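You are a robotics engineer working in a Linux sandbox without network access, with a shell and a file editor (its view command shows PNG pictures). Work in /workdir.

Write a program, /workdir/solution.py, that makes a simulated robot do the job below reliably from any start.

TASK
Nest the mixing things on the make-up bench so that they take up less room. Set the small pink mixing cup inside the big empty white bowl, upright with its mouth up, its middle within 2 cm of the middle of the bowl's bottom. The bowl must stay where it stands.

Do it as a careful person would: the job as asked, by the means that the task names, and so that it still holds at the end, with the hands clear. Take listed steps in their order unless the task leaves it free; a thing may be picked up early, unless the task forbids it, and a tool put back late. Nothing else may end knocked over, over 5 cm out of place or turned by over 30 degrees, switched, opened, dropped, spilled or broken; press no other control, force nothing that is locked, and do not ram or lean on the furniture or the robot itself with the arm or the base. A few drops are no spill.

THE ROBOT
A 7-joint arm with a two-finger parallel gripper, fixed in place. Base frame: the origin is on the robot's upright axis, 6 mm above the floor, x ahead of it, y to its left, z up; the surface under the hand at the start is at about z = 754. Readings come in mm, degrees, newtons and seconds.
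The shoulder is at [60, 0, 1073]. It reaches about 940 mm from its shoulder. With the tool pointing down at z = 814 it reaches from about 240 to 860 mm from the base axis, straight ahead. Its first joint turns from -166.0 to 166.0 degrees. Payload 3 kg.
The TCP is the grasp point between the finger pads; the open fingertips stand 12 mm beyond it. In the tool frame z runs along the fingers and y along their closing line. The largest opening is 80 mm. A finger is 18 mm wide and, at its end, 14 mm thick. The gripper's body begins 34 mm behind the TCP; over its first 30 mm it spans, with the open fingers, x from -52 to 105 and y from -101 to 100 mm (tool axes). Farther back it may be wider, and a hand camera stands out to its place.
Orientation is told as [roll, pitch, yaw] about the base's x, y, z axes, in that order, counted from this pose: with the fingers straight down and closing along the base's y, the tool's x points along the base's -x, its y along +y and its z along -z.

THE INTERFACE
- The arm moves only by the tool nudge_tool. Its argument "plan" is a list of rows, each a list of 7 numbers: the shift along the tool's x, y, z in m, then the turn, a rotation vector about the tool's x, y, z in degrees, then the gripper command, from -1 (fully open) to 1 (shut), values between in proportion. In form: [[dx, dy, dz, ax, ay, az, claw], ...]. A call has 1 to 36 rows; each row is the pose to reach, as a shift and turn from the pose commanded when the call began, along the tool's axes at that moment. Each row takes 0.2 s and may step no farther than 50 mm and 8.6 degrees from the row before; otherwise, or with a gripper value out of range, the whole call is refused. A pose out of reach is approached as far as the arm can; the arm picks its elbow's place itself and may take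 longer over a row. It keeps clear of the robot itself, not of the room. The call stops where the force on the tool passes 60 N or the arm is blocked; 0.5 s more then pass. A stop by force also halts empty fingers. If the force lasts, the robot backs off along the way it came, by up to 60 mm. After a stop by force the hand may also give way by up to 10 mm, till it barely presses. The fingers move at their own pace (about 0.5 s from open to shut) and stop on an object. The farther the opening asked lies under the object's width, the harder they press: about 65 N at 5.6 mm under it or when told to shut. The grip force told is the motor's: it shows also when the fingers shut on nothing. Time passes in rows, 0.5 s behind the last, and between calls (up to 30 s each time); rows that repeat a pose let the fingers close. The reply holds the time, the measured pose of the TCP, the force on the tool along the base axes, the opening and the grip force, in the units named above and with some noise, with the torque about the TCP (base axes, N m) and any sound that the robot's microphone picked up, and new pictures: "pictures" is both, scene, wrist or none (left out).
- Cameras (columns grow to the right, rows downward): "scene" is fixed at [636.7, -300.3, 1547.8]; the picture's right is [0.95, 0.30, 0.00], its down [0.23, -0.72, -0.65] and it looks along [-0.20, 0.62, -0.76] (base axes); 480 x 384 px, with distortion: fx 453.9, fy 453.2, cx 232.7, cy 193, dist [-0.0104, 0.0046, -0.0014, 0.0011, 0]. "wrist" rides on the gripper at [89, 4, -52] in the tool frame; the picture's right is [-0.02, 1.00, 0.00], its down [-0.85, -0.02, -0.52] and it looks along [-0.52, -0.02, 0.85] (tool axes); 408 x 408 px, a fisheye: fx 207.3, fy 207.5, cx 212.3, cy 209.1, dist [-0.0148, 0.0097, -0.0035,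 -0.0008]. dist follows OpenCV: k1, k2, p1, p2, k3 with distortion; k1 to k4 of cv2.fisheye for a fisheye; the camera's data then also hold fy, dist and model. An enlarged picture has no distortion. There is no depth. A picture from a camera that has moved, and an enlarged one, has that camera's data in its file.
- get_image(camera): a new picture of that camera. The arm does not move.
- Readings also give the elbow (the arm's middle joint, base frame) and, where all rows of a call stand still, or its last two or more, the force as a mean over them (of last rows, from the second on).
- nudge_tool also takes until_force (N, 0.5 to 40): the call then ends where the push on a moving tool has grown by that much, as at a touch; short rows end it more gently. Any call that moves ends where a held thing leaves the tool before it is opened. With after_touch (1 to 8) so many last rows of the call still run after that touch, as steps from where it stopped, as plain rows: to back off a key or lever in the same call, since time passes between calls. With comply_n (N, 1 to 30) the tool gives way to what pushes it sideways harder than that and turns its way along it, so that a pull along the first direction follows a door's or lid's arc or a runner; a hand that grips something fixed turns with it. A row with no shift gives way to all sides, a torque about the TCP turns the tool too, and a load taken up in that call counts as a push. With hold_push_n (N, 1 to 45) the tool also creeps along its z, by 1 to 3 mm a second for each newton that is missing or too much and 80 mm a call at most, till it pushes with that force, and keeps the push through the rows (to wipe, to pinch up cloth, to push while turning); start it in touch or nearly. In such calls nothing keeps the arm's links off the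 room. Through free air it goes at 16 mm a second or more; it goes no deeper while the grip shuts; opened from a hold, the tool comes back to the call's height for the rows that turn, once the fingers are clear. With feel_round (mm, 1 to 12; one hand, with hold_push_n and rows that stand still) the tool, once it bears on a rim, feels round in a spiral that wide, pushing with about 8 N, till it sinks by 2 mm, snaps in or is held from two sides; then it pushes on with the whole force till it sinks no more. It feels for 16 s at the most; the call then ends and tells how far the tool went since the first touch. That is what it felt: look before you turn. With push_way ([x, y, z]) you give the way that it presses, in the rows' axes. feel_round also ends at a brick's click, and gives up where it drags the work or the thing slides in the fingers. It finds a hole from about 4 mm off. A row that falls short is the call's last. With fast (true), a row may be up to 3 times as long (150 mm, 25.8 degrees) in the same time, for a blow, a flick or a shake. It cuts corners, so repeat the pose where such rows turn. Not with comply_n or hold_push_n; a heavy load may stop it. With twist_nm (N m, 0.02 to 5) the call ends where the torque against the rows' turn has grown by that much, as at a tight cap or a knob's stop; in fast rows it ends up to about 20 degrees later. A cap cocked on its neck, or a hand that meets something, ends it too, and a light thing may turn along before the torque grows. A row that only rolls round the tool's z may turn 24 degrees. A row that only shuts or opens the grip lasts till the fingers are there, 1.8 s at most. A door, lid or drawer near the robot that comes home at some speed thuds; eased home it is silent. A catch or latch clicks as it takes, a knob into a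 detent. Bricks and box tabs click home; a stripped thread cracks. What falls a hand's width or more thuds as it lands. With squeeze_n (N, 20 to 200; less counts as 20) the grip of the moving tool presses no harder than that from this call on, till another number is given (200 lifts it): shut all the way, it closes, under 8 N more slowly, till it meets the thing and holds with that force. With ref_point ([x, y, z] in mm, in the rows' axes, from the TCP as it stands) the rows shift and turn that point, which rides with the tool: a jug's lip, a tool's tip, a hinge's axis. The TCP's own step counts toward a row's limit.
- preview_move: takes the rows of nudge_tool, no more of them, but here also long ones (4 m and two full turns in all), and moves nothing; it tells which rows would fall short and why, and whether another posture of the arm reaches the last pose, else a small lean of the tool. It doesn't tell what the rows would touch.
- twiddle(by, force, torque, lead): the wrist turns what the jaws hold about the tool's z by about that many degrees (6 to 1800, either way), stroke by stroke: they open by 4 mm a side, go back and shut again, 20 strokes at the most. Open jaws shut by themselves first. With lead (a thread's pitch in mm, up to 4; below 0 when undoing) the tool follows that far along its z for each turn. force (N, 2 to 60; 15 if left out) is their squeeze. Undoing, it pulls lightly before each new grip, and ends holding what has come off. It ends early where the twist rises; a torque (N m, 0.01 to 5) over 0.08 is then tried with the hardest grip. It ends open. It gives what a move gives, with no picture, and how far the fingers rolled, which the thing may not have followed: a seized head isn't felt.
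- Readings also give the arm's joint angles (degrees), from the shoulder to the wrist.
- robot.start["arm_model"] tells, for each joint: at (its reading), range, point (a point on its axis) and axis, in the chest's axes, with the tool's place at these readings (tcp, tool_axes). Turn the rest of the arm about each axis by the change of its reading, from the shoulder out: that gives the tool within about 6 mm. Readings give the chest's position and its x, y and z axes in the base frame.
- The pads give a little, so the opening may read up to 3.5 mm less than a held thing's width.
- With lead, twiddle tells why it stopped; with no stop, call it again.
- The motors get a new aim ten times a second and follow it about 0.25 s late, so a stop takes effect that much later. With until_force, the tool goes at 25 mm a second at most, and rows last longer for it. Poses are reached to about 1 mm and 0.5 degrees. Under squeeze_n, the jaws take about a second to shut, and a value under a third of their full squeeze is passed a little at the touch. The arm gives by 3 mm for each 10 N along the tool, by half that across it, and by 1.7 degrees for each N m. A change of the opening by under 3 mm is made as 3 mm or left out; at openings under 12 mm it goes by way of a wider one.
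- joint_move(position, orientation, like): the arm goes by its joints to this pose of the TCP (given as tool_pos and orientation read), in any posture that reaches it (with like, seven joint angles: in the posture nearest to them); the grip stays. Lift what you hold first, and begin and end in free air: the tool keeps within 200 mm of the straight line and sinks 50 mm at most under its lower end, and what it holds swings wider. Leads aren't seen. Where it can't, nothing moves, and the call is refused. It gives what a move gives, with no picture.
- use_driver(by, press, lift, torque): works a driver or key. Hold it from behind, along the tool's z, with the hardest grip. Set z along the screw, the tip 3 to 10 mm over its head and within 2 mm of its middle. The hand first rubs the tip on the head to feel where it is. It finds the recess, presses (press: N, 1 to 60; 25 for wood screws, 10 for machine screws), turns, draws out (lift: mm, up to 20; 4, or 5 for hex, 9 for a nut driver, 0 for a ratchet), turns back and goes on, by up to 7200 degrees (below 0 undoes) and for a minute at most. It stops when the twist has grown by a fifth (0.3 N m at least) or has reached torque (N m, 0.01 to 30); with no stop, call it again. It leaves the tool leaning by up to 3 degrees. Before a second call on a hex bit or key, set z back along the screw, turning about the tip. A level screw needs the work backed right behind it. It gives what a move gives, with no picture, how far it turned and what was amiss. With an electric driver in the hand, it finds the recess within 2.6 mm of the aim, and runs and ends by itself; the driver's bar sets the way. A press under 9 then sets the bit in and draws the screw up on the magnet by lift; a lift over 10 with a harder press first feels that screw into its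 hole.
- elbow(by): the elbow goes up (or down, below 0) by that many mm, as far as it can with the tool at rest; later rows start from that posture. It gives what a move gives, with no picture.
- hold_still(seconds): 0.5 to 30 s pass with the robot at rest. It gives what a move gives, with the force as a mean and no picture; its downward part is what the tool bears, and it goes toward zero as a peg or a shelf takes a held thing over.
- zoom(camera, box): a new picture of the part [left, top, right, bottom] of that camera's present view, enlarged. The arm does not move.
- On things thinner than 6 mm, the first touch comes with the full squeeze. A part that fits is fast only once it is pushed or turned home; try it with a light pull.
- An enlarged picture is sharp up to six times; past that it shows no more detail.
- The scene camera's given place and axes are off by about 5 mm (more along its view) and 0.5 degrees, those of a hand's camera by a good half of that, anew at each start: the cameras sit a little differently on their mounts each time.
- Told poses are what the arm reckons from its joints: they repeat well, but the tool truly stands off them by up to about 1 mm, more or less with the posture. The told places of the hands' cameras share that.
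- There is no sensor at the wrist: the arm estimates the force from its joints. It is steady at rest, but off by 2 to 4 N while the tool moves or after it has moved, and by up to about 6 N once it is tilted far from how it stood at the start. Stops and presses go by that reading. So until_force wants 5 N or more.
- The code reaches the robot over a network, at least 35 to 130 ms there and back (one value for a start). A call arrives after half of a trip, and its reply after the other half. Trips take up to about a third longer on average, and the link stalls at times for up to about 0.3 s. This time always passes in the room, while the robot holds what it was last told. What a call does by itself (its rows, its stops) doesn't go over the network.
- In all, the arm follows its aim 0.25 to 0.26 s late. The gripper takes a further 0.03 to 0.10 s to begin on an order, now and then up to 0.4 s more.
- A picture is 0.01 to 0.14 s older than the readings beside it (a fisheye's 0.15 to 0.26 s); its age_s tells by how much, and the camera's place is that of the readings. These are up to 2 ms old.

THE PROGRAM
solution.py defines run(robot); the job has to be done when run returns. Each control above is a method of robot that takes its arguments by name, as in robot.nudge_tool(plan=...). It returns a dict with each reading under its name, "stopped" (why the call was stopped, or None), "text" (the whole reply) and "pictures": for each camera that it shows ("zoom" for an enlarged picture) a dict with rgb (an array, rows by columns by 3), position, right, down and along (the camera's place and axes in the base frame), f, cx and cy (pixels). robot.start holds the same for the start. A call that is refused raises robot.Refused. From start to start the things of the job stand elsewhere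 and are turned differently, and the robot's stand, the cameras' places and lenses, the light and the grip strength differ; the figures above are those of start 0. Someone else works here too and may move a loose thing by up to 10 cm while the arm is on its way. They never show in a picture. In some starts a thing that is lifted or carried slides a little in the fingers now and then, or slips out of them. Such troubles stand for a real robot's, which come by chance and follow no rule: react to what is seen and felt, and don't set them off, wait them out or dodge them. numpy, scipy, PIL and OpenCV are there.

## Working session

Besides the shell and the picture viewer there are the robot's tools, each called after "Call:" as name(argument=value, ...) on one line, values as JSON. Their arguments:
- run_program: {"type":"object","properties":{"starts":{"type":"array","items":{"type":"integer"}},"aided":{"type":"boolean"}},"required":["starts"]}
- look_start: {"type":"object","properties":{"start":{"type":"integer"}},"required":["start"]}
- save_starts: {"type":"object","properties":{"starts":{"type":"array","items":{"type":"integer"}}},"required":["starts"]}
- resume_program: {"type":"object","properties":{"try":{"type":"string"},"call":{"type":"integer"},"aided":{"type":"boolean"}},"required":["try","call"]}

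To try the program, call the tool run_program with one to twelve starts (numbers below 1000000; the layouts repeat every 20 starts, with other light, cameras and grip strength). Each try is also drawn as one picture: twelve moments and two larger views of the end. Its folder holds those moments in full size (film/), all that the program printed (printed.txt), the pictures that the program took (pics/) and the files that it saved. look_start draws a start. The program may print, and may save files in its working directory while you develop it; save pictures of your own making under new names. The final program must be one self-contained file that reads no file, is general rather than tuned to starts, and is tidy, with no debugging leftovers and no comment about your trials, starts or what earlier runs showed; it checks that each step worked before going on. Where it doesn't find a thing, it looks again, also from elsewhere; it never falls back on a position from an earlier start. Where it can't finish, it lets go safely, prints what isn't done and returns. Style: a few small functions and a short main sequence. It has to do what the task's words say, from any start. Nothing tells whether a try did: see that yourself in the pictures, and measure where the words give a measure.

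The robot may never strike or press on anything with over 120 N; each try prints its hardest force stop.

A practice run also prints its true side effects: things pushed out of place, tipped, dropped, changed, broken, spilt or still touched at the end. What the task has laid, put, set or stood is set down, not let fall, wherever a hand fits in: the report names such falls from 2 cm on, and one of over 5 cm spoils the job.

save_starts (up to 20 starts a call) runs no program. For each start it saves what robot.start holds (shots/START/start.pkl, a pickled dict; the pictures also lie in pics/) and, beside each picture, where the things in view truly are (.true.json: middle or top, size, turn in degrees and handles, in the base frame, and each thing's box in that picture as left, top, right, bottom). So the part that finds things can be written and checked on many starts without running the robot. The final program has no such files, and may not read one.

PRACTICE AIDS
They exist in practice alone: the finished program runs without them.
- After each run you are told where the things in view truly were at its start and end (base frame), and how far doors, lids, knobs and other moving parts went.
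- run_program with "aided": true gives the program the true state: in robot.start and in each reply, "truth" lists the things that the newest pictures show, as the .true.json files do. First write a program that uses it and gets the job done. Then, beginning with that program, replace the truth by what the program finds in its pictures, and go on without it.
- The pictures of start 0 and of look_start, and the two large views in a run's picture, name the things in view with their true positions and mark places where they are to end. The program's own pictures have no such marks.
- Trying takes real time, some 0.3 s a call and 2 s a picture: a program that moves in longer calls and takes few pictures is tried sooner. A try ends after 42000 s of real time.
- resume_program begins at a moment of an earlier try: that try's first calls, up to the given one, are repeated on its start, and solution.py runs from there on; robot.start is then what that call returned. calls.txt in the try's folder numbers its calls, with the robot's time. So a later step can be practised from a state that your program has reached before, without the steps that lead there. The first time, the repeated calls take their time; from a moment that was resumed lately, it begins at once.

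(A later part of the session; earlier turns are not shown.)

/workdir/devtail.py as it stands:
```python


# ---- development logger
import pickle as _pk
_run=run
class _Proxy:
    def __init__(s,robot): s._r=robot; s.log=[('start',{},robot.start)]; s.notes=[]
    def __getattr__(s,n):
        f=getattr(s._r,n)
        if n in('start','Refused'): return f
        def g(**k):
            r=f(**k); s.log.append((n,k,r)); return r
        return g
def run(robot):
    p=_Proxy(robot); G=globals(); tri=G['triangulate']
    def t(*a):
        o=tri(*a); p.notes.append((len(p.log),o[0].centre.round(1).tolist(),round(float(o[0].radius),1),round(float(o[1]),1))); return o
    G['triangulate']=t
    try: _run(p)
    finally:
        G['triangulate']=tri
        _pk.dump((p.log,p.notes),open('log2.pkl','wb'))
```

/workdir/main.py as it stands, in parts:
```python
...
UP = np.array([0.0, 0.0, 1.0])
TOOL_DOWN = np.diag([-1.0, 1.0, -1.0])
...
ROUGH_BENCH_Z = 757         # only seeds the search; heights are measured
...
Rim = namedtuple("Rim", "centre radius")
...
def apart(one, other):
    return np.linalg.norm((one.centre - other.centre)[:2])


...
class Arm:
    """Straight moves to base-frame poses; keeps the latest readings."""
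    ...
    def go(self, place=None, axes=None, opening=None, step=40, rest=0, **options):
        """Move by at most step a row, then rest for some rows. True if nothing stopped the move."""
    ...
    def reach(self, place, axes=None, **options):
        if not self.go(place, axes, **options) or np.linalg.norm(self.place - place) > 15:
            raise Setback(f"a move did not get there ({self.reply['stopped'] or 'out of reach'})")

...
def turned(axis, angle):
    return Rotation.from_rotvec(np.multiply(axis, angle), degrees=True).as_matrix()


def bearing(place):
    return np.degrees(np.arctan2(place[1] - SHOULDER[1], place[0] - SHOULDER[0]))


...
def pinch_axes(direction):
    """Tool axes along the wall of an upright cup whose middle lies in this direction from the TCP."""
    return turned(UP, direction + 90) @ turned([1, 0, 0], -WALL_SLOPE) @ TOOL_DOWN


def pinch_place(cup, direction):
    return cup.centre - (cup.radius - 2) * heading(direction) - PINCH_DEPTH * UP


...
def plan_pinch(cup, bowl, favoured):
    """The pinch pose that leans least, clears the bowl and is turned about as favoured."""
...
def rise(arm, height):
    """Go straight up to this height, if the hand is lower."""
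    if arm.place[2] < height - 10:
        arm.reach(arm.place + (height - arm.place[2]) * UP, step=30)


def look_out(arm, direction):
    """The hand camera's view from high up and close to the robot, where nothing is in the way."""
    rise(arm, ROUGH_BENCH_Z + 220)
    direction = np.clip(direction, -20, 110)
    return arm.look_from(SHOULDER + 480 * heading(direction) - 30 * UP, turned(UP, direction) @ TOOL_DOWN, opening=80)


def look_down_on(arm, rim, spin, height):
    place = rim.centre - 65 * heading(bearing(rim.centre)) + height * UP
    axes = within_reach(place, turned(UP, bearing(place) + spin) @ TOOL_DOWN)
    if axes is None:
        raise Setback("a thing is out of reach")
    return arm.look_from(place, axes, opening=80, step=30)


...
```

View /workdir/runs/009_start35/film.png

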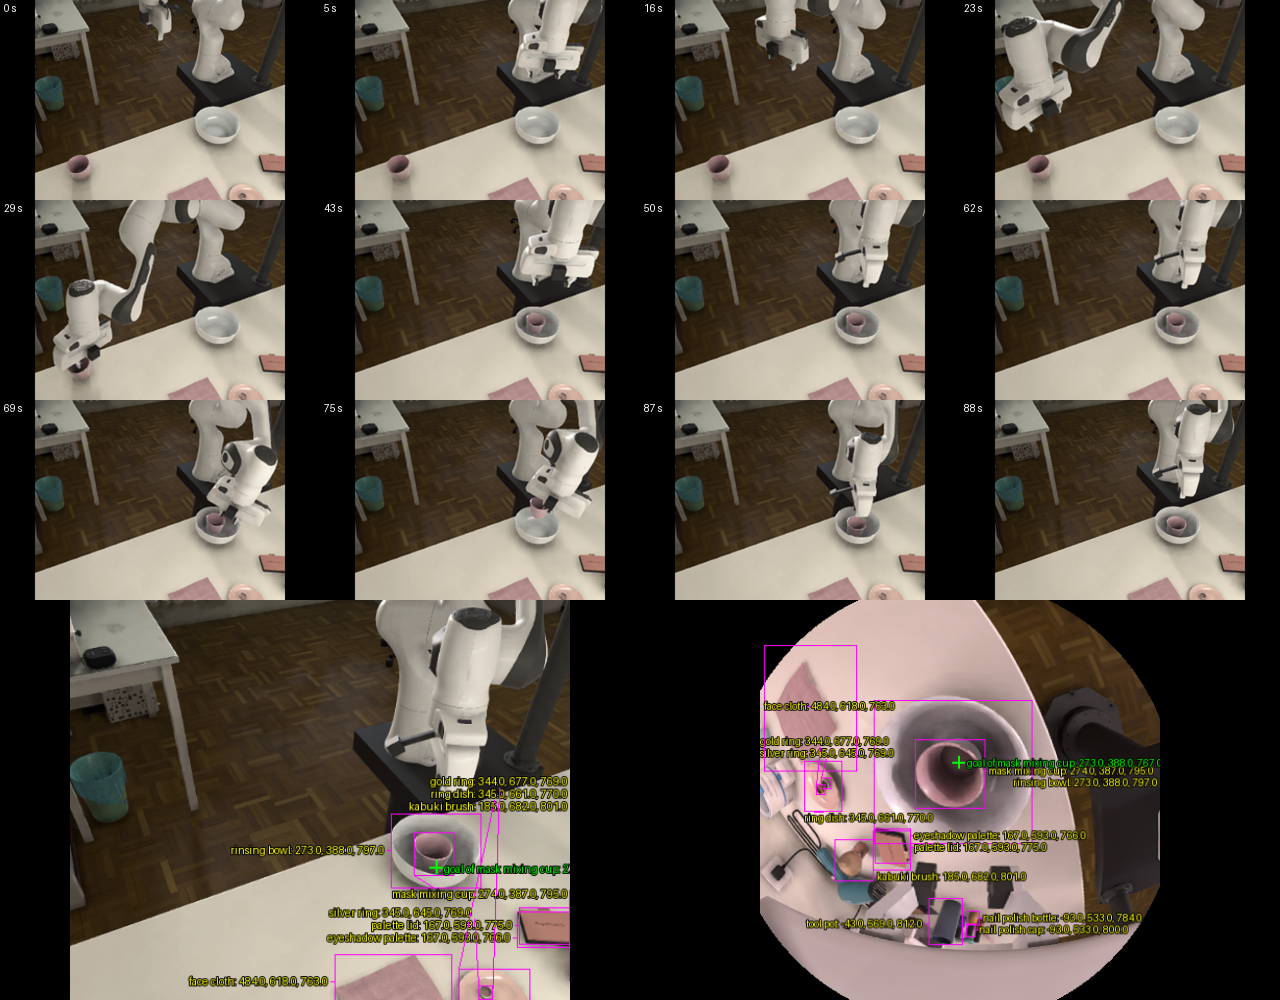

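```bash
cd /workdir && python3 - <<'E'
import pickle,glob
for f in ['runs/007_start12','runs/007_start14','runs/007_start15','runs/009_start35','runs/009_start36']:
    L,N=pickle.load(open(f+'/log2.pkl','rb'))
    print(f,[(i,r['time'],r['width'],r['gripper_force']) for i,(n,k,r) in enumerate(L) if r.get('width',99)<10])
L,N=pickle.load(open('runs/009_start35/log2.pkl','rb'))
print(L[12][2]['text']); print(L[14][2]['text']); print([t for t in L[14][2]['truth'] if 'cup' in t['name'] or 'bowl' in t['name']])
E
cat >> devtail.py <<'E'
        try:
            a=Arm(robot); a.reply=[r for _,_,r in p.log if 'tool_pos' in r][-1]
            rise(a,1050); a.go(np.array([420.,-150,1080]),turned(UP,-20)@TOOL_DOWN)
        except Exception as e: print('park',e)
E
cat main.py devtail.py > solution.py
```

```text
runs/007_start12 [(16, 41.8, 4.4, 33.4), (17, 43.7, 4.4, 33.8), (18, 45.8, 0.0, 0.0), (34, 81.0, 4.4, 30.7), (35, 82.7, 4.4, 30.7), (36, 85.1, 4.4, 31.2), (37, 86.7, 4.4, 31.0), (38, 89.7, 4.4, 30.9)]
runs/007_start14 [(12, 28.9, 4.3, 22.1), (13, 30.7, 0.0, 17.2), (29, 65.2, 4.7, 22.1), (30, 67.2, 4.7, 22.0), (31, 70.1, 4.7, 21.6), (32, 71.7, 4.7, 22.6), (33, 74.5, 4.7, 21.7)]
runs/007_start15 [(12, 31.7, 3.8, 39.5), (13, 33.7, 3.8, 40.3), (14, 38.0, 3.7, 39.9), (15, 39.6, 3.7, 40.3), (16, 42.7, 3.8, 39.7)]
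runs/009_start35 [(12, 30.8, 3.8, 26.4), (13, 32.5, 3.5, 27.0), (14, 36.4, 0.0, 21.5), (30, 73.3, 4.8, 27.1), (31, 75.1, 4.8, 27.4), (32, 79.6, 4.8, 26.9), (33, 81.2, 4.8, 27.1), (34, 84.4, 4.8, 26.8)]
runs/009_start36 [(12, 30.2, 4.1, 67.9), (13, 32.1, 4.1, 67.8), (14, 35.1, 4.1, 68.1), (15, 36.5, 4.1, 68.2), (16, 39.6, 4.1, 67.8)]
time: 30.8
tool_pos: [758.8, 343.6, 807.9]
orientation: [-10.0, -0.1, 116.2]
force: [0.3, 0.2, 1.4]
mean force: [0.36, 0.25, 1.32]
wrist_torque: [0.1, 0.18, -0.06]
width: 3.8
gripper_force: 26.4
joint angles: [16.9, 57.3, 12.7, 73.2, -15.3, 41.0, -82.4]
elbow: [351.1, 107.0, 1176.0]
joints allow a turn about the tool's z of: [230.0, -140.0]
chest position: [0.1, 0.0, 1073.2]
chest axes: [[1.0, 0.0, 0.0], [0.0, 1.0, 0.0], [0.0, 0.0, 1.0]]
time: 36.4
tool_pos: [257.4, 357.6, 894.1]
orientation: [-10.4, 0.7, 151.2]
force: [-0.9, -1.1, 1.1]
wrist_torque: [0.19, 0.02, 0.06]
width: 0.0
gripper_force: 21.5
joint angles: [25.2, -7.5, 39.3, 161.0, 13.6, 14.9, -99.4]
elbow: [58.1, 57.0, 1394.9]
joints allow a turn about the tool's z of: [240.0, -120.0]
chest position: [0.1, 0.0, 1073.2]
chest axes: [[1.0, 0.0, 0.0], [0.0, 1.0, 0.0], [0.0, 0.0, 1.0]]
stopped in row 18: the held thing left the tool; the commanded pose is now the measured one
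[{'name': 'mask mixing cup', 'centre': [266.0, 371.0, 795.0], 'size': [72.0, 70.0, 55.0], 'yaw': 97.0, 'tilt': 0, 'foot_top_z': [767.0, 822.0]}, {'name': 'rinse bowl', 'top': [273.0, 389.0, 767.0], 'size': [79.0, 79.0], 'yaw': -51.0}, {'name': 'rinsing bowl', 'centre': [273.0, 389.0, 797.0], 'size': [164.0, 160.0, 71.0], 'yaw': -51.0, 'tilt': 0, 'foot_top_z': [762.0, 833.0]}]
```

Call:
run_program(starts=[35,52,53,54,55,56,57,58,59,60,61,62], aided=true)

```text
start 35: the program ran to its end; ended at 64 s after 25 calls; force stops 0; side effects: none; picture: runs/010_start35/film.png
truly, at the start (base frame, mm): mask mixing cup middle [786.0, 358.0, 790.0], turned 62.0 degrees; rinse bowl top [273.0, 388.0, 767.0], turned -51.0 degrees; rinsing bowl middle [273.0, 388.0, 797.0], turned -51.0 degrees
truly, at the end (base frame, mm): mask mixing cup middle [273.0, 387.0, 795.0], turned 100.0 degrees; rinse bowl top [273.0, 388.0, 767.0], turned -51.0 degrees
truly, parts that move: palette lid turns from 0 (shut) to 115 (open) degrees: -0 at the start, -0 to -0 on the way, -0 at the end; right bench drawer slides from 0 (shut) to 280 (open) mm: -0 at the start, -0 to -0 on the way, -0 at the end; soap pump slides from 0 (shut) to 11 (open) mm: -0 at the start, -0 to -0 on the way, -0 at the end; jewellery bath button slides from 0 (shut) to 2 (open) mm: -0 at the start, -0 to -0 on the way, -0 at the end
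Done: the cup stands in the bowl, 3 mm from its middle.

start 52: the program ran to its end; ended at 52 s after 21 calls; force stops 0; side effects: none; picture: runs/010_start52/film.png
truly, at the start (base frame, mm): mask mixing cup middle [753.0, 474.0, 786.0], turned 112.0 degrees; rinse bowl top [451.0, 499.0, 763.0], turned 31.0 degrees; tool pot middle [-26.0, 628.0, 808.0], turned 3.0 degrees; nail polish cap middle [-75.0, 590.0, 797.0], turned 5.0 degrees; palette lid middle [107.0, 686.0, 771.0], turned to -0.0 degrees (shut 0.0, open 115.0); eyeshadow palette middle [107.0, 687.0, 763.0], turned 15.0 degrees; nail polish bottle middle [-75.0, 590.0, 780.0], turned 5.0 degrees; nail polish cap middle [-121.0, 590.0, 797.0], turned -9.0 degrees; nail polish cap middle [-98.0, 634.0, 797.0], turned 18.0 degrees; kabuki brush middle [203.0, 753.0, 798.0], turned -39.0 degrees; rinsing bowl middle [451.0, 499.0, 793.0], turned 31.0 degrees; nail polish bottle middle [-121.0, 590.0, 780.0], turned -9.0 degrees; nail polish bottle middle [-98.0, 634.0, 780.0], turned 18.0 degrees
truly, at the end (base frame, mm): mask mixing cup middle [453.0, 499.0, 791.0], turned 130.0 degrees
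truly, parts that move: palette lid turns from 0 (shut) to 115 (open) degrees: -0 at the start, -0 to -0 on the way, -0 at the end; middle bench drawer slides from 0 (shut) to 280 (open) mm: 0 at the start, 0 to 0 on the way, 0 at the end; face brush head turns from 0 (shut) to 360 (open) degrees: 0 at the start, 0 to 0 on the way, 0 at the end; jewellery bath button slides from 0 (shut) to 2 (open) mm: -0 at the start, -0 to -0 on the way, -0 at the end; face brush button slides from 0 (shut) to 2 (open) mm: -0 at the start, -0 to -0 on the way, -0 at the end; right bench drawer slides from 0 (shut) to 280 (open) mm: 0 at the start, 0 to 0 on the way, 0 at the end; mask pump slides from 0 (shut) to 11 (open) mm: -0 at the start, -0 to -0 on the way, -0 at the end; soap pump slides from 0 (shut) to 11 (open) mm: -0 at the start, -0 to -0 on the way, -0 at the end
Done: the cup stands in the bowl, 1 mm from its middle.

start 53: the program ran to its end; ended at 50 s after 21 calls; force stops 0; side effects: none; picture: runs/010_start53/film.png
truly, at the start (base frame, mm): mask mixing cup middle [636.0, 586.0, 793.0], turned -172.0 degrees; rinse bowl top [371.0, 461.0, 771.0], turned -139.0 degrees; rinsing bowl middle [371.0, 461.0, 801.0], turned -139.0 degrees; silver ring middle [296.0, 640.0, 773.0], turned -107.0 degrees; kabuki brush middle [182.0, 674.0, 805.0], turned -127.0 degrees; ring dish middle [301.0, 655.0, 774.0], turned -107.0 degrees; gold ring middle [306.0, 670.0, 773.0], turned -107.0 degrees; palette lid middle [84.0, 594.0, 779.0], turned to -0.0 degrees (shut 0.0, open 115.0); eyeshadow palette middle [84.0, 594.0, 770.0], turned 51.0 degrees; middle bench drawer middle [305.0, 456.0, 659.0], slid to 51.5 (shut 0.0, open 280.0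); tool pot middle [-25.0, 572.0, 816.0], turned 49.0 degrees; face cloth middle [456.0, 671.0, 767.0], its own corners [[384.0, 591.0, 767.0], [531.0, 599.0, 767.0], [527.0, 746.0, 767.0], [380.0, 738.0, 767.0]], 100% lying open
truly, at the end (base frame, mm): mask mixing cup middle [372.0, 459.0, 798.0], turned -162.0 degrees
truly, parts that move: palette lid turns from 0 (shut) to 115 (open) degrees: -0 at the start, -0 to -0 on the way, -0 at the end; middle bench drawer slides from 0 (shut) to 280 (open) mm: 51.5 at the start, 51.5 to 51.5 on the way, 51.5 at the end; jewellery bath button slides from 0 (shut) to 2 (open) mm: -0 at the start, -0 to -0 on the way, -0 at the end; mask pump slides from 0 (shut) to 11 (open) mm: -0 at the start, -0 to -0 on the way, -0 at the end; face brush head turns from 0 (shut) to 360 (open) degrees: 0 at the start, 0 to 0 on the way, 0 at the end; glass cleaner trigger turns from 0 (shut) to 22 (open) degrees: -0 at the start, -0 to -0 on the way, -0 at the end; face brush button slides from 0 (shut) to 2 (open) mm: -0 at the start, -0 to -0 on the way, -0 at the end; soap pump slides from 0 (shut) to 11 (open) mm: -0 at the start, -0 to -0 on the way, -0 at the end
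Done: the cup stands in the bowl, 1 mm from its middle.

start 54: the program ran to its end; ended at 51 s after 21 calls; force stops 0; side effects: none; picture: runs/010_start54/film.png
truly, at the start (base frame, mm): mask mixing cup middle [665.0, 425.0, 789.0], turned -136.0 degrees; rinse bowl top [344.0, 388.0, 767.0], turned -180.0 degrees
truly, at the end (base frame, mm): mask mixing cup middle [346.0, 388.0, 794.0], turned -115.0 degrees; rinse bowl top [344.0, 388.0, 767.0], turned -180.0 degrees
truly, parts that move: palette lid turns from 0 (shut) to 115 (open) degrees: -0 at the start, -0 to -0 on the way, -0 at the end; middle bench drawer slides from 0 (shut) to 280 (open) mm: 0 at the start, 0 to 0 on the way, 0 at the end; face brush head turns from 0 (shut) to 360 (open) degrees: 0 at the start, 0 to 0 on the way, 0 at the end; jewellery bath button slides from 0 (shut) to 2 (open) mm: -0 at the start, -0 to -0 on the way, -0 at the end; mask pump slides from 0 (shut) to 11 (open) mm: -0 at the start, -0 to -0 on the way, -0 at the end; soap pump slides from 0 (shut) to 11 (open) mm: -0 at the start, -0 to -0 on the way, -0 at the end
Done: the cup stands in the bowl, 3 mm from its middle.

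start 55: the program ran to its end; ended at 55 s after 21 calls; force stops 0; side effects: none; picture: runs/010_start55/film.png
truly, at the start (base frame, mm): mask mixing cup middle [786.0, 358.0, 790.0], turned 62.0 degrees; rinse bowl top [273.0, 388.0, 767.0], turned -51.0 degrees
truly, at the end (base frame, mm): mask mixing cup middle [273.0, 388.0, 795.0], turned 99.0 degrees; rinse bowl top [273.0, 388.0, 767.0], turned -51.0 degrees
truly, parts that move: palette lid turns from 0 (shut) to 115 (open) degrees: -0 at the start, -0 to -0 on the way, -0 at the end; right bench drawer slides from 0 (shut) to 280 (open) mm: -0 at the start, -0 to -0 on the way, -0 at the end; jewellery bath button slides from 0 (shut) to 2 (open) mm: -0 at the start, -0 to -0 on the way, -0 at the end
Done: the cup stands in the bowl, 3 mm from its middle.

start 56: the program ran to its end; ended at 49 s after 21 calls; force stops 0; side effects: none; picture: runs/010_start56/film.png
truly, at the start (base frame, mm): mask mixing cup middle [520.0, 365.0, 795.0], turned -57.0 degrees; rinse bowl top [215.0, 443.0, 772.0], turned -132.0 degrees
truly, at the end (base frame, mm): mask mixing cup middle [216.0, 442.0, 800.0], turned -26.0 degrees; rinse bowl top [215.0, 443.0, 772.0], turned -132.0 degrees
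truly, parts that move: palette lid turns from 0 (shut) to 115 (open) degrees: -0 at the start, -0 to -0 on the way, -0 at the end; middle bench drawer slides from 0 (shut) to 280 (open) mm: 0 at the start, 0 to 0 on the way, 0 at the end; right bench drawer slides from 0 (shut) to 280 (open) mm: -0 at the start, -0 to -0 on the way, -0 at the end; face brush head turns from 0 (shut) to 360 (open) degrees: 0 at the start, 0 to 0 on the way, 0 at the end; face brush button slides from 0 (shut) to 2 (open) mm: -0 at the start, -0 to -0 on the way, -0 at the end
Done: the cup stands in the bowl, 1 mm from its middle.

start 57: the program ran to its end; ended at 50 s after 21 calls; force stops 0; side effects: none; picture: runs/010_start57/film.png
truly, at the start (base frame, mm): mask mixing cup middle [569.0, 568.0, 791.0], turned 85.0 degrees; rinse bowl top [227.0, 484.0, 768.0], turned 133.0 degrees; rinsing bowl middle [227.0, 484.0, 798.0], turned 133.0 degrees; middle bench drawer middle [347.0, 530.0, 656.0], slid to 30.1 (shut 0.0, open 280.0); palette lid middle [187.0, 652.0, 776.0], turned to -0.0 degrees (shut 0.0, open 115.0); eyeshadow palette middle [187.0, 652.0, 767.0], turned -33.0 degrees; silver ring middle [356.0, 744.0, 770.0], turned -84.0 degrees; face cloth middle [496.0, 727.0, 764.0], its own corners [[425.0, 646.0, 764.0], [572.0, 657.0, 764.0], [565.0, 804.0, 764.0], [418.0, 793.0, 765.0]], 100% lying open; ring dish middle [355.0, 760.0, 771.0], turned -84.0 degrees; gold ring middle [353.0, 776.0, 770.0], turned -84.0 degrees; mask spatula middle [662.0, 643.0, 766.0], turned -28.0 degrees; kabuki brush middle [251.0, 781.0, 802.0], turned -72.0 degrees
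truly, at the end (base frame, mm): mask mixing cup middle [230.0, 484.0, 796.0], turned 107.0 degrees; rinse bowl top [227.0, 484.0, 768.0], turned 133.0 degrees
truly, parts that move: middle bench drawer slides from 0 (shut) to 280 (open) mm: 30.1 at the start, 30.1 to 30.1 on the way, 30.1 at the end; palette lid turns from 0 (shut) to 115 (open) degrees: -0 at the start, -0 to -0 on the way, -0 at the end; left bench drawer slides from 0 (shut) to 280 (open) mm: 0 at the start, 0 to 0 on the way, 0 at the end; face brush head turns from 0 (shut) to 360 (open) degrees: 0 at the start, 0 to 0 on the way, 0 at the end; mask pump slides from 0 (shut) to 11 (open) mm: -0 at the start, -0 to -0 on the way, -0 at the end; right bench drawer slides from 0 (shut) to 280 (open) mm: 41.3 at the start, 41.3 to 41.3 on the way, 41.3 at the end; jewellery bath button slides from 0 (shut) to 2 (open) mm: -0 at the start, -0 to -0 on the way, -0 at the end; face brush button slides from 0 (shut) to 2 (open) mm: -0 at the start, -0 to -0 on the way, -0 at the end
Done: the cup stands in the bowl, 3 mm from its middle.

start 58: the program ran to its end; ended at 53 s after 21 calls; force stops 0; side effects: none; picture: runs/010_start58/film.png
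truly, at the start (base frame, mm): mask mixing cup middle [693.0, 474.0, 782.0], turned 138.0 degrees; rinse bowl top [233.0, 436.0, 759.0], turned 142.0 degrees; rinsing bowl middle [233.0, 436.0, 789.0], turned 142.0 degrees; tool pot middle [-53.0, 571.0, 804.0], turned -21.0 degrees; palette lid middle [146.0, 652.0, 767.0], turned to -0.0 degrees (shut 0.0, open 115.0); eyeshadow palette middle [147.0, 652.0, 759.0], turned -41.0 degrees; nail polish cap middle [-125.0, 563.0, 796.0], turned 19.0 degrees
truly, at the end (base frame, mm): 
truly, parts that move: palette lid turns from 0 (shut) to 115 (open) degrees: -0 at the start, -0 to -0 on the way, -0 at the end; middle bench drawer slides from 0 (shut) to 280 (open) mm: 37.8 at the start, 37.8 to 37.8 on the way, 37.8 at the end; left bench drawer slides from 0 (shut) to 280 (open) mm: 31.8 at the start, 31.8 to 31.8 on the way, 31.8 at the end; right bench drawer slides from 0 (shut) to 280 (open) mm: 0 at the start, 0 to 0 on the way, 0 at the end; glass cleaner trigger turns from 0 (shut) to 22 (open) degrees: -0 at the start, -0 to -0 on the way, -0 at the end; face brush head turns from 0 (shut) to 360 (open) degrees: 0 at the start, 0 to 0 on the way, 0 at the end; soap pump slides from 0 (shut) to 11 (open) mm: -0 at the start, -0 to -0 on the way, -0 at the end; mask pump slides from 0 (shut) to 11 (open) mm: -0 at the start, -0 to -0 on the way, -0 at the end
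Done: the cup stands in the bowl, 3 mm from its middle.

start 59: the program ran to its end; ended at 60 s after 25 calls; force stops 0; side effects: none; picture: runs/010_start59/film.png
truly, at the start (base frame, mm): mask mixing cup middle [653.0, 303.0, 792.0], turned -132.0 degrees; rinse bowl top [463.0, 386.0, 769.0], turned 72.0 degrees; rinsing bowl middle [463.0, 386.0, 799.0], turned 72.0 degrees; silver ring middle [382.0, 596.0, 771.0], turned -155.0 degrees; ring dish middle [397.0, 603.0, 772.0], turned -155.0 degrees; gold ring middle [411.0, 610.0, 771.0], turned -155.0 degrees; kabuki brush middle [285.0, 629.0, 803.0], turned -151.0 degrees; face cloth middle [542.0, 588.0, 765.0], its own corners [[457.0, 522.0, 765.0], [603.0, 505.0, 765.0], [625.0, 651.0, 765.0], [478.0, 668.0, 766.0]], 100% lying open; middle bench drawer middle [361.0, 453.0, 657.0], slid to 0.0 (shut 0.0, open 280.0); palette lid middle [166.0, 575.0, 777.0], turned to -0.0 degrees (shut 0.0, open 115.0); eyeshadow palette middle [165.0, 576.0, 768.0], turned 26.0 degrees; mask spatula middle [689.0, 490.0, 767.0], turned 16.0 degrees; face brush head middle [677.0, 655.0, 878.0], turned to 0.0 degrees (shut 0.0, open 360.0); jewellery bath button middle [503.0, 730.0, 802.0], slid to -0.0 (shut 0.0, open 2.0); face brush button middle [676.0, 657.0, 836.0], slid to -0.0 (shut 0.0, open 2.0); electric face brush middle [669.0, 675.0, 831.0], turned 22.0 degrees
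truly, at the end (base frame, mm): mask mixing cup middle [464.0, 386.0, 797.0], turned -150.0 degrees; rinse bowl top [463.0, 386.0, 769.0], turned 72.0 degrees
truly, parts that move: middle bench drawer slides from 0 (shut) to 280 (open) mm: 0 at the start, 0 to 0 on the way, 0 at the end; palette lid turns from 0 (shut) to 115 (open) degrees: -0 at the start, -0 to -0 on the way, -0 at the end; face brush head turns from 0 (shut) to 360 (open) degrees: 0 at the start, 0 to 0 on the way, 0 at the end; jewellery bath button slides from 0 (shut) to 2 (open) mm: -0 at the start, -0 to -0 on the way, -0 at the end; face brush button slides from 0 (shut) to 2 (open) mm: -0 at the start, -0 to -0 on the way, -0 at the end; right bench drawer slides from 0 (shut) to 280 (open) mm: 0 at the start, 0 to 0 on the way, 0 at the end; mask pump slides from 0 (shut) to 11 (open) mm: -0 at the start, -0 to -0 on the way, -0 at the end
Done: the cup stands in the bowl, 3 mm from its middle.

start 60: the program ran to its end; ended at 62 s after 25 calls; force stops 0; side effects: none; picture: runs/010_start60/film.png
truly, at the start (base frame, mm): mask mixing cup middle [745.0, 113.0, 782.0], turned -161.0 degrees; rinse bowl top [340.0, 368.0, 759.0], turned 162.0 degrees; rinsing bowl middle [340.0, 368.0, 789.0], turned 162.0 degrees; palette lid middle [369.0, 658.0, 767.0], turned to -0.0 degrees (shut 0.0, open 115.0); silver ring middle [522.0, 582.0, 761.0], turned -145.0 degrees; eyeshadow palette middle [370.0, 659.0, 758.0], turned -35.0 degrees; ring dish middle [535.0, 591.0, 762.0], turned -145.0 degrees; face cloth middle [604.0, 460.0, 755.0], its own corners [[496.0, 468.0, 755.0], [594.0, 357.0, 755.0], [707.0, 452.0, 755.0], [609.0, 563.0, 756.0]],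 100% lying open; gold ring middle [548.0, 600.0, 761.0], turned -145.0 degrees; kabuki brush middle [444.0, 715.0, 793.0], turned -116.0 degrees; face brush head middle [725.0, 427.0, 868.0], turned to 0.0 degrees (shut 0.0, open 360.0); mask spatula middle [651.0, 275.0, 757.0], turned -92.0 degrees
truly, at the end (base frame, mm): mask mixing cup middle [340.0, 368.0, 787.0], turned -123.0 degrees
truly, parts that move: palette lid turns from 0 (shut) to 115 (open) degrees: -0 at the start, -0 to -0 on the way, -0 at the end; face brush head turns from 0 (shut) to 360 (open) degrees: 0 at the start, 0 to 0 on the way, 0 at the end; middle bench drawer slides from 0 (shut) to 280 (open) mm: 0 at the start, 0 to 0 on the way, 0 at the end; right bench drawer slides from 0 (shut) to 280 (open) mm: -0 at the start, -0 to -0 on the way, -0 at the end; glass cleaner trigger turns from 0 (shut) to 22 (open) degrees: -0 at the start, -0 to -0 on the way, -0 at the end; face brush button slides from 0 (shut) to 2 (open) mm: -0 at the start, -0 to -0 on the way, -0 at the end; soap pump slides from 0 (shut) to 11 (open) mm: -0 at the start, -0 to -0 on the way, -0 at the end; mask pump slides from 0 (shut) to 11 (open) mm: -0 at the start, -0 to -0 on the way, -0 at the end
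Done: the cup stands in the bowl, 2 mm from its middle.

start 61: the program ran to its end; ended at 50 s after 21 calls; force stops 0; side effects: none; picture: runs/010_start61/film.png
truly, at the start (base frame, mm): mask mixing cup middle [778.0, 384.0, 795.0], turned -95.0 degrees; rinse bowl top [392.0, 420.0, 772.0], turned -83.0 degrees; rinsing bowl middle [392.0, 420.0, 802.0], turned -83.0 degrees; tool pot middle [-1.0, 585.0, 817.0], turned -9.0 degrees; palette lid middle [92.0, 634.0, 780.0], turned to -0.0 degrees (shut 0.0, open 115.0); nail polish cap middle [-65.0, 555.0, 805.0], turned 6.0 degrees; eyeshadow palette middle [92.0, 634.0, 772.0], turned -36.0 degrees; kabuki brush middle [201.0, 718.0, 807.0], turned -43.0 degrees; nail polish bottle middle [-65.0, 555.0, 789.0], turned 6.0 degrees; nail polish cap middle [-111.0, 554.0, 805.0], turned -8.0 degrees; nail polish cap middle [-89.0, 598.0, 805.0], turned 19.0 degrees
truly, at the end (base frame, mm): mask mixing cup middle [393.0, 419.0, 800.0], turned -72.0 degrees
truly, parts that move: palette lid turns from 0 (shut) to 115 (open) degrees: -0 at the start, -0 to -0 on the way, -0 at the end; middle bench drawer slides from 0 (shut) to 280 (open) mm: 0 at the start, 0 to 0 on the way, 0 at the end; right bench drawer slides from 0 (shut) to 280 (open) mm: 51.7 at the start, 51.7 to 51.7 on the way, 51.7 at the end; mask pump slides from 0 (shut) to 11 (open) mm: -0 at the start, -0 to -0 on the way, -0 at the end; jewellery bath button slides from 0 (shut) to 2 (open) mm: -0 at the start, -0 to -0 on the way, -0 at the end; face brush head turns from 0 (shut) to 360 (open) degrees: 0 at the start, 0 to 0 on the way, 0 at the end; face brush button slides from 0 (shut) to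 2 (open) mm: -0 at the start, -0 to -0 on the way, -0 at the end
Done: the cup stands in the bowl, 2 mm from its middle.

start 62: the program ran to its end; ended at 50 s after 21 calls; force stops 0; side effects: none; picture: runs/010_start62/film.png
truly, at the start (base frame, mm): mask mixing cup middle [597.0, 358.0, 780.0], turned 91.0 degrees; rinse bowl top [329.0, 322.0, 757.0], turned -22.0 degrees; rinsing bowl middle [329.0, 322.0, 787.0], turned -22.0 degrees; kabuki brush middle [299.0, 561.0, 792.0], turned -41.0 degrees; face cloth middle [529.0, 551.0, 753.0], its own corners [[445.0, 484.0, 753.0], [591.0, 468.0, 753.0], [611.0, 614.0, 753.0], [464.0, 630.0, 754.0]], 100% lying open; silver ring middle [367.0, 630.0, 760.0], turned -129.0 degrees; palette lid middle [174.0, 505.0, 765.0], turned to -0.0 degrees (shut 0.0, open 115.0); ring dish middle [377.0, 643.0, 760.0], turned -129.0 degrees; eyeshadow palette middle [173.0, 505.0, 757.0], turned 62.0 degrees; gold ring middle [387.0, 655.0, 760.0], turned -129.0 degrees; face brush head middle [666.0, 612.0, 866.0], turned to 0.0 degrees (shut 0.0, open 360.0); middle bench drawer middle [347.0, 385.0, 645.0], slid to 29.8 (shut 0.0, open 280.0); jewellery bath button middle [489.0, 692.0, 790.0], slid to -0.0 (shut 0.0, open 2.0); electric face brush middle [655.0, 630.0, 819.0], turned 30.0 degrees; jewellery bath lid middle [499.0, 764.0, 842.0], turned to -0.0 degrees (shut 0.0, open 100.0); tool pot middle [46.0, 522.0, 802.0], turned 2.0 degrees
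truly, at the end (base frame, mm): mask mixing cup middle [330.0, 321.0, 785.0], turned 106.0 degrees
truly, parts that move: palette lid turns from 0 (shut) to 115 (open) degrees: -0 at the start, -0 to -0 on the way, -0 at the end; face brush head turns from 0 (shut) to 360 (open) degrees: 0 at the start, 0 to 0 on the way, 0 at the end; middle bench drawer slides from 0 (shut) to 280 (open) mm: 29.8 at the start, 29.8 to 29.8 on the way, 29.8 at the end; jewellery bath button slides from 0 (shut) to 2 (open) mm: -0 at the start, -0 to -0 on the way, -0 at the end; jewellery bath lid turns from 0 (shut) to 100 (open) degrees: -0 at the start, -0 to -0 on the way, -0 at the end; right bench drawer slides from 0 (shut) to 280 (open) mm: 31.5 at the start, 31.5 to 31.5 on the way, 31.5 at the end; mask pump slides from 0 (shut) to 11 (open) mm: -0 at the start, -0 to -0 on the way, -0 at the end; face brush button slides from 0 (shut) to 2 (open) mm: -0 at the start, -0 to -0 on the way, -0 at the end
Done: the cup stands in the bowl, 2 mm from its middle.
```

```bash
cd /workdir && python3 rep.py 010 | grep -v log2 && python3 - <<'E'
import pickle,glob
for f in sorted(glob.glob('runs/*/log2.pkl')):
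    L,N=pickle.load(open(f,'rb'))
    h=[(r['width'],r['gripper_force']) for i,(n,k,r) in enumerate(L) if r.get('width',99)<10]
    print(f[5:-9],[w for w,_ in h],h[0][1] if h else None)
E
python3 -c "import mujoco" ; nproc
```

```text
   tri r81.4 e[ 0.5 -0.7 -2.7] m0.4 | tri r23.8 e[-49.3 -50.1  48.9] m8.3 | tri r34.0 e[ 0.7 -0.2 -1.1] m0.5 | hand[ -1 -28  23] t0 | END [ 0. -1. -2.] 0
   tri r81.5 e[ 1.7 -0.6 -1.2] m0.6 | tri r34.1 e[ 0.5  0.2 -0.3] m0.5 | hand[  0 -29  25] t1 | END [ 2.  0. -2.] 0
   tri r80.8 e[ 1.7 -1.3 -2.5] m0.3 | tri r34.1 e[ 1.1  0.4 -3.8] m0.4 | hand[ -1 -28  21] t0 | END [ 1. -2. -3.] 0
   tri r80.3 e[ 1.5 -0.9  0.3] m1.0 | tri r33.8 e[ 1.1 -0.6 -1.7] m0.5 | hand[ -1 -29  24] t1 | END [ 2.  0. -3.] 0
   tri r80.3 e[-0.3 -0.6  2.2] m0.7 | tri r34.0 e[0.3 1.  1.9] m1.0 | hand[  1 -28  26] t1 | END [ 0.  0. -2.] 0
   tri r80.4 e[ 0.8 -1.3  4.2] m0.7 | tri r33.7 e[-0.4  0.   3.4] m0.4 | hand[  1 -28  28] t0 | END [ 1. -1. -2.] 0
   tri r79.7 e[ 1.2 -2.   7.1] m0.8 | tri r33.3 e[0.2 0.4 5.1] m0.6 | hand[  1 -29  29] t1 | END [ 3.  0. -2.] 0
   tri r80.9 e[-0.8 -1.6 -3. ] m0.5 | tri r33.9 e[ 0.2  0.9 -4.5] m0.5 | hand[  0 -28  21] t0 | END [ 0. -1. -2.] 0
   tri r79.6 e[-0.4 -1.1 -2.6] m0.4 | tri r33.8 e[ 27.9 -81.1  -5.1] m0.2 | tri r33.5 e[-0.9 -0.8 -2.7] m0.2 | hand[  0 -28  22] t1 | END [ 1.  0. -2.] 0
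   tri r81.5 e[-1.1 -0.5 -2.1] m0.4 | tri r21.6 e[ 29.1 -70.6  62.2] m18.6 | tri r33.8 e[ 0.3  1.1 -1.5] m0.5 | hand[  0 -28  23] t1 | END [ 0.  0. -2.] 0
   tri r80.4 e[ 0.3 -0.8 -4.6] m0.4 | tri r33.9 e[ 0.2  0.4 -4.6] m0.4 | hand[  0 -29  21] t0 | END [ 1. -1. -2.] 0
   tri r80.4 e[ 0.7 -1.9 -1.2] m0.3 | tri r34.2 e[ 0.4  0.7 -2.2] m0.3 | hand[  1 -29  23] t1 | END [ 1. -1. -2.] 0
006_start25 [4.7, 4.7, 4.7, 4.7, 4.7] 28.9
006_start27 [] None
006_start28 [4.5, 4.5, 4.5, 4.5, 4.5] 25.4
006_start3 [4.4, 4.4, 4.4, 4.4, 4.4] 31.5
006_start41 [4.1, 4.1, 4.1, 4.1, 4.4] 31.0
006_start42 [4.4, 4.4, 4.4, 4.4, 4.4] 33.0
007_start10 [4.6, 4.6, 4.6, 4.6, 4.6] 27.7
007_start11 [4.4, 4.4, 4.4, 4.4, 4.4] 35.2
007_start12 [4.4, 4.4, 0.0, 4.4, 4.4, 4.4, 4.4, 4.4] 33.4
007_start13 [4.2, 3.7, 3.7, 3.7, 3.7] 35.7
007_start14 [4.3, 0.0, 4.7, 4.7, 4.7, 4.7, 4.7] 22.1
007_start15 [3.8, 3.8, 3.7, 3.7, 3.8] 39.5
007_start16 [3.8, 3.8, 4.0, 4.0, 4.0] 30.5
007_start17 [3.9, 3.9, 3.9, 3.9, 3.9] 32.5
007_start18 [4.8, 4.8, 4.8, 4.8, 4.8] 31.1
007_start19 [4.6, 4.6, 4.6, 4.6, 4.6] 30.5
008_start12 [4.7, 4.7, 4.7, 4.7, 4.7] 33.4
008_start14 [4.3, 4.3, 3.7, 3.4, 3.7] 21.8
009_start30 [4.7, 4.7, 4.7, 4.7, 4.7] 65.0
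009_start31 [4.6, 7.3, 4.6, 4.6, 4.6] 65.0
009_start32 [4.5, 4.5, 4.5, 4.5, 4.5] 59.4
009_start33 [3.6, 3.6, 3.6, 3.6, 3.6] 67.3
009_start34 [3.6, 3.7, 3.5, 3.5, 3.5] 38.8
009_start35 [3.8, 3.5, 0.0, 4.8, 4.8, 4.8, 4.8, 4.8] 26.4
009_start36 [4.1, 4.1, 4.1, 4.1, 4.1] 67.9
009_start37 [3.6, 3.6, 3.6, 3.6, 3.6] 59.0
009_start38 [4.7, 4.7, 4.7, 4.7, 4.7] 32.3
009_start39 [4.7, 4.3, 4.3, 4.3, 4.3] 65.0
009_start50 [4.4, 4.4, 4.4, 4.4, 4.4] 22.8
009_start51 [4.3, 4.3, 4.3, 4.3, 4.3] 58.1
010_start35 [3.8, 3.8, 3.8, 3.8, 3.8] 27.1
010_start52 [4.5, 4.5, 4.5, 4.5, 4.5] 53.4
010_start53 [3.7, 3.7, 3.7, 3.7, 3.7] 26.5
010_start54 [3.8, 3.8, 3.5, 3.5, 3.5] 41.2
010_start55 [3.6, 3.6, 3.6, 3.6, 3.6] 35.9
010_start56 [3.9, 3.9, 3.9, 3.9, 3.9] 65.7
010_start57 [3.5, 3.5, 3.5, 3.5, 3.5] 53.0
010_start58 [4.7, 4.7, 4.7, 4.7, 4.7] 39.6
010_start59 [3.4, 3.4, 3.4, 3.4, 3.4] 61.3
010_start60 [4.3, 4.3, 4.3, 4.3, 4.3] 49.8
010_start61 [4.3, 4.3, 4.3, 4.3, 4.3] 57.8
010_start62 [4.4, 4.4, 4.4, 4.4, 4.4] 36.2
2
```

```bash
cd /workdir && cat > droptail.py <<'E'


# ---- development: drop the cup on purpose to see how it lands
import pickle as _pk
def _tr(r):
    return {t['name']:t for t in r.get('truth') or []}
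def run(robot):
    arm=Arm(robot); T=_tr(robot.start); rng=np.random.default_rng(int(abs(robot.start['tool_pos'][0]*10)))
    shots=[]
    def upd():
        T.pop('mask mixing cup',None); T.update(_tr(arm.reply)); return T.get('mask mixing cup')
    def rim(t,r): return Rim(np.array([*t['centre'][:2],t['foot_top_z'][1]]),r)
    look_out(arm,bearing(T['rinse bowl']['top'])); T.update(_tr(arm.reply))
    out=[]
    for n in range(10):
        cup=rim(T['mask mixing cup'],34); bowl=rim(T['rinsing bowl'],80)
        if n==0: home=cup
        try:
            place,axes=plan_pinch(cup,bowl,0)
            arm.reach(place+120*UP,axes,opening=38); arm.reach(place-40*axes[:,2],axes); arm.reach(place,axes,step=10); arm.go(opening=0,rest=4,squeeze_n=60)
            arm.reach(np.array([*place[:2],bowl.centre[2]+67]),step=15)
            if apart(cup,home)>30:
                p,a=plan_pinch(home,bowl,0); arm.reach(np.array([*p[:2],bowl.centre[2]+67]),a,step=30)
        except Setback as e:
            print(e); break
        d=bearing(bowl.centre); place=pinch_place(Rim(bowl.centre+75*UP,34),d); axes=pinch_axes(d)
        shift=arm.axes.T@(place-arm.place); turn=Rotation.from_matrix(arm.axes.T@axes).as_rotvec(degrees=True)
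        count=int(np.ceil(max(np.linalg.norm(shift)/30,np.linalg.norm(turn)/7))); k=rng.integers(0,count+3)
        parts=np.minimum(np.arange(1,k+4)/count,1)
        arm.reply=robot.nudge_tool(plan=[[*(shift*p/1000).tolist(),*(turn*p).tolist(),1 if i<k else 0.6] for i,p in enumerate(parts)])
        arm.opening=80; arm.go(arm.place+60*UP,rest=10,pictures='both'); c=upd()
        if c is None: out.append(f'{k}/{count} lost'); break
        db=np.hypot(*(np.array(c['centre'])-T['rinsing bowl']['centre'])[:2])
        out.append(f"{k}/{count} t{c['tilt']} db{db:.0f} z{c['foot_top_z'][0]-T['rinsing bowl']['foot_top_z'][0]:.0f}")
        if c['centre'][2]<740: break
        if c['tilt']>8:
            look_out(arm,bearing(c['centre'])); shots.append(arm.reply); c=upd() or c
            for spin,h in ((0,170),(90,170),(90,100),(0,100),(-90,100)):
                look_down_on(arm,Rim(np.array([*c['centre'][:2],ROUGH_BENCH_Z+55]),34),spin,h); shots.append(arm.reply)
            break
    print(' | '.join(out)); _pk.dump((robot.start,shots,T),open('drop.pkl','wb'))
    rise(arm,1050); arm.go(np.array([420.,-150,1080]),turned(UP,-20)@TOOL_DOWN)
E
cat main.py droptail.py > solution.py
```

```text
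(no output)
```

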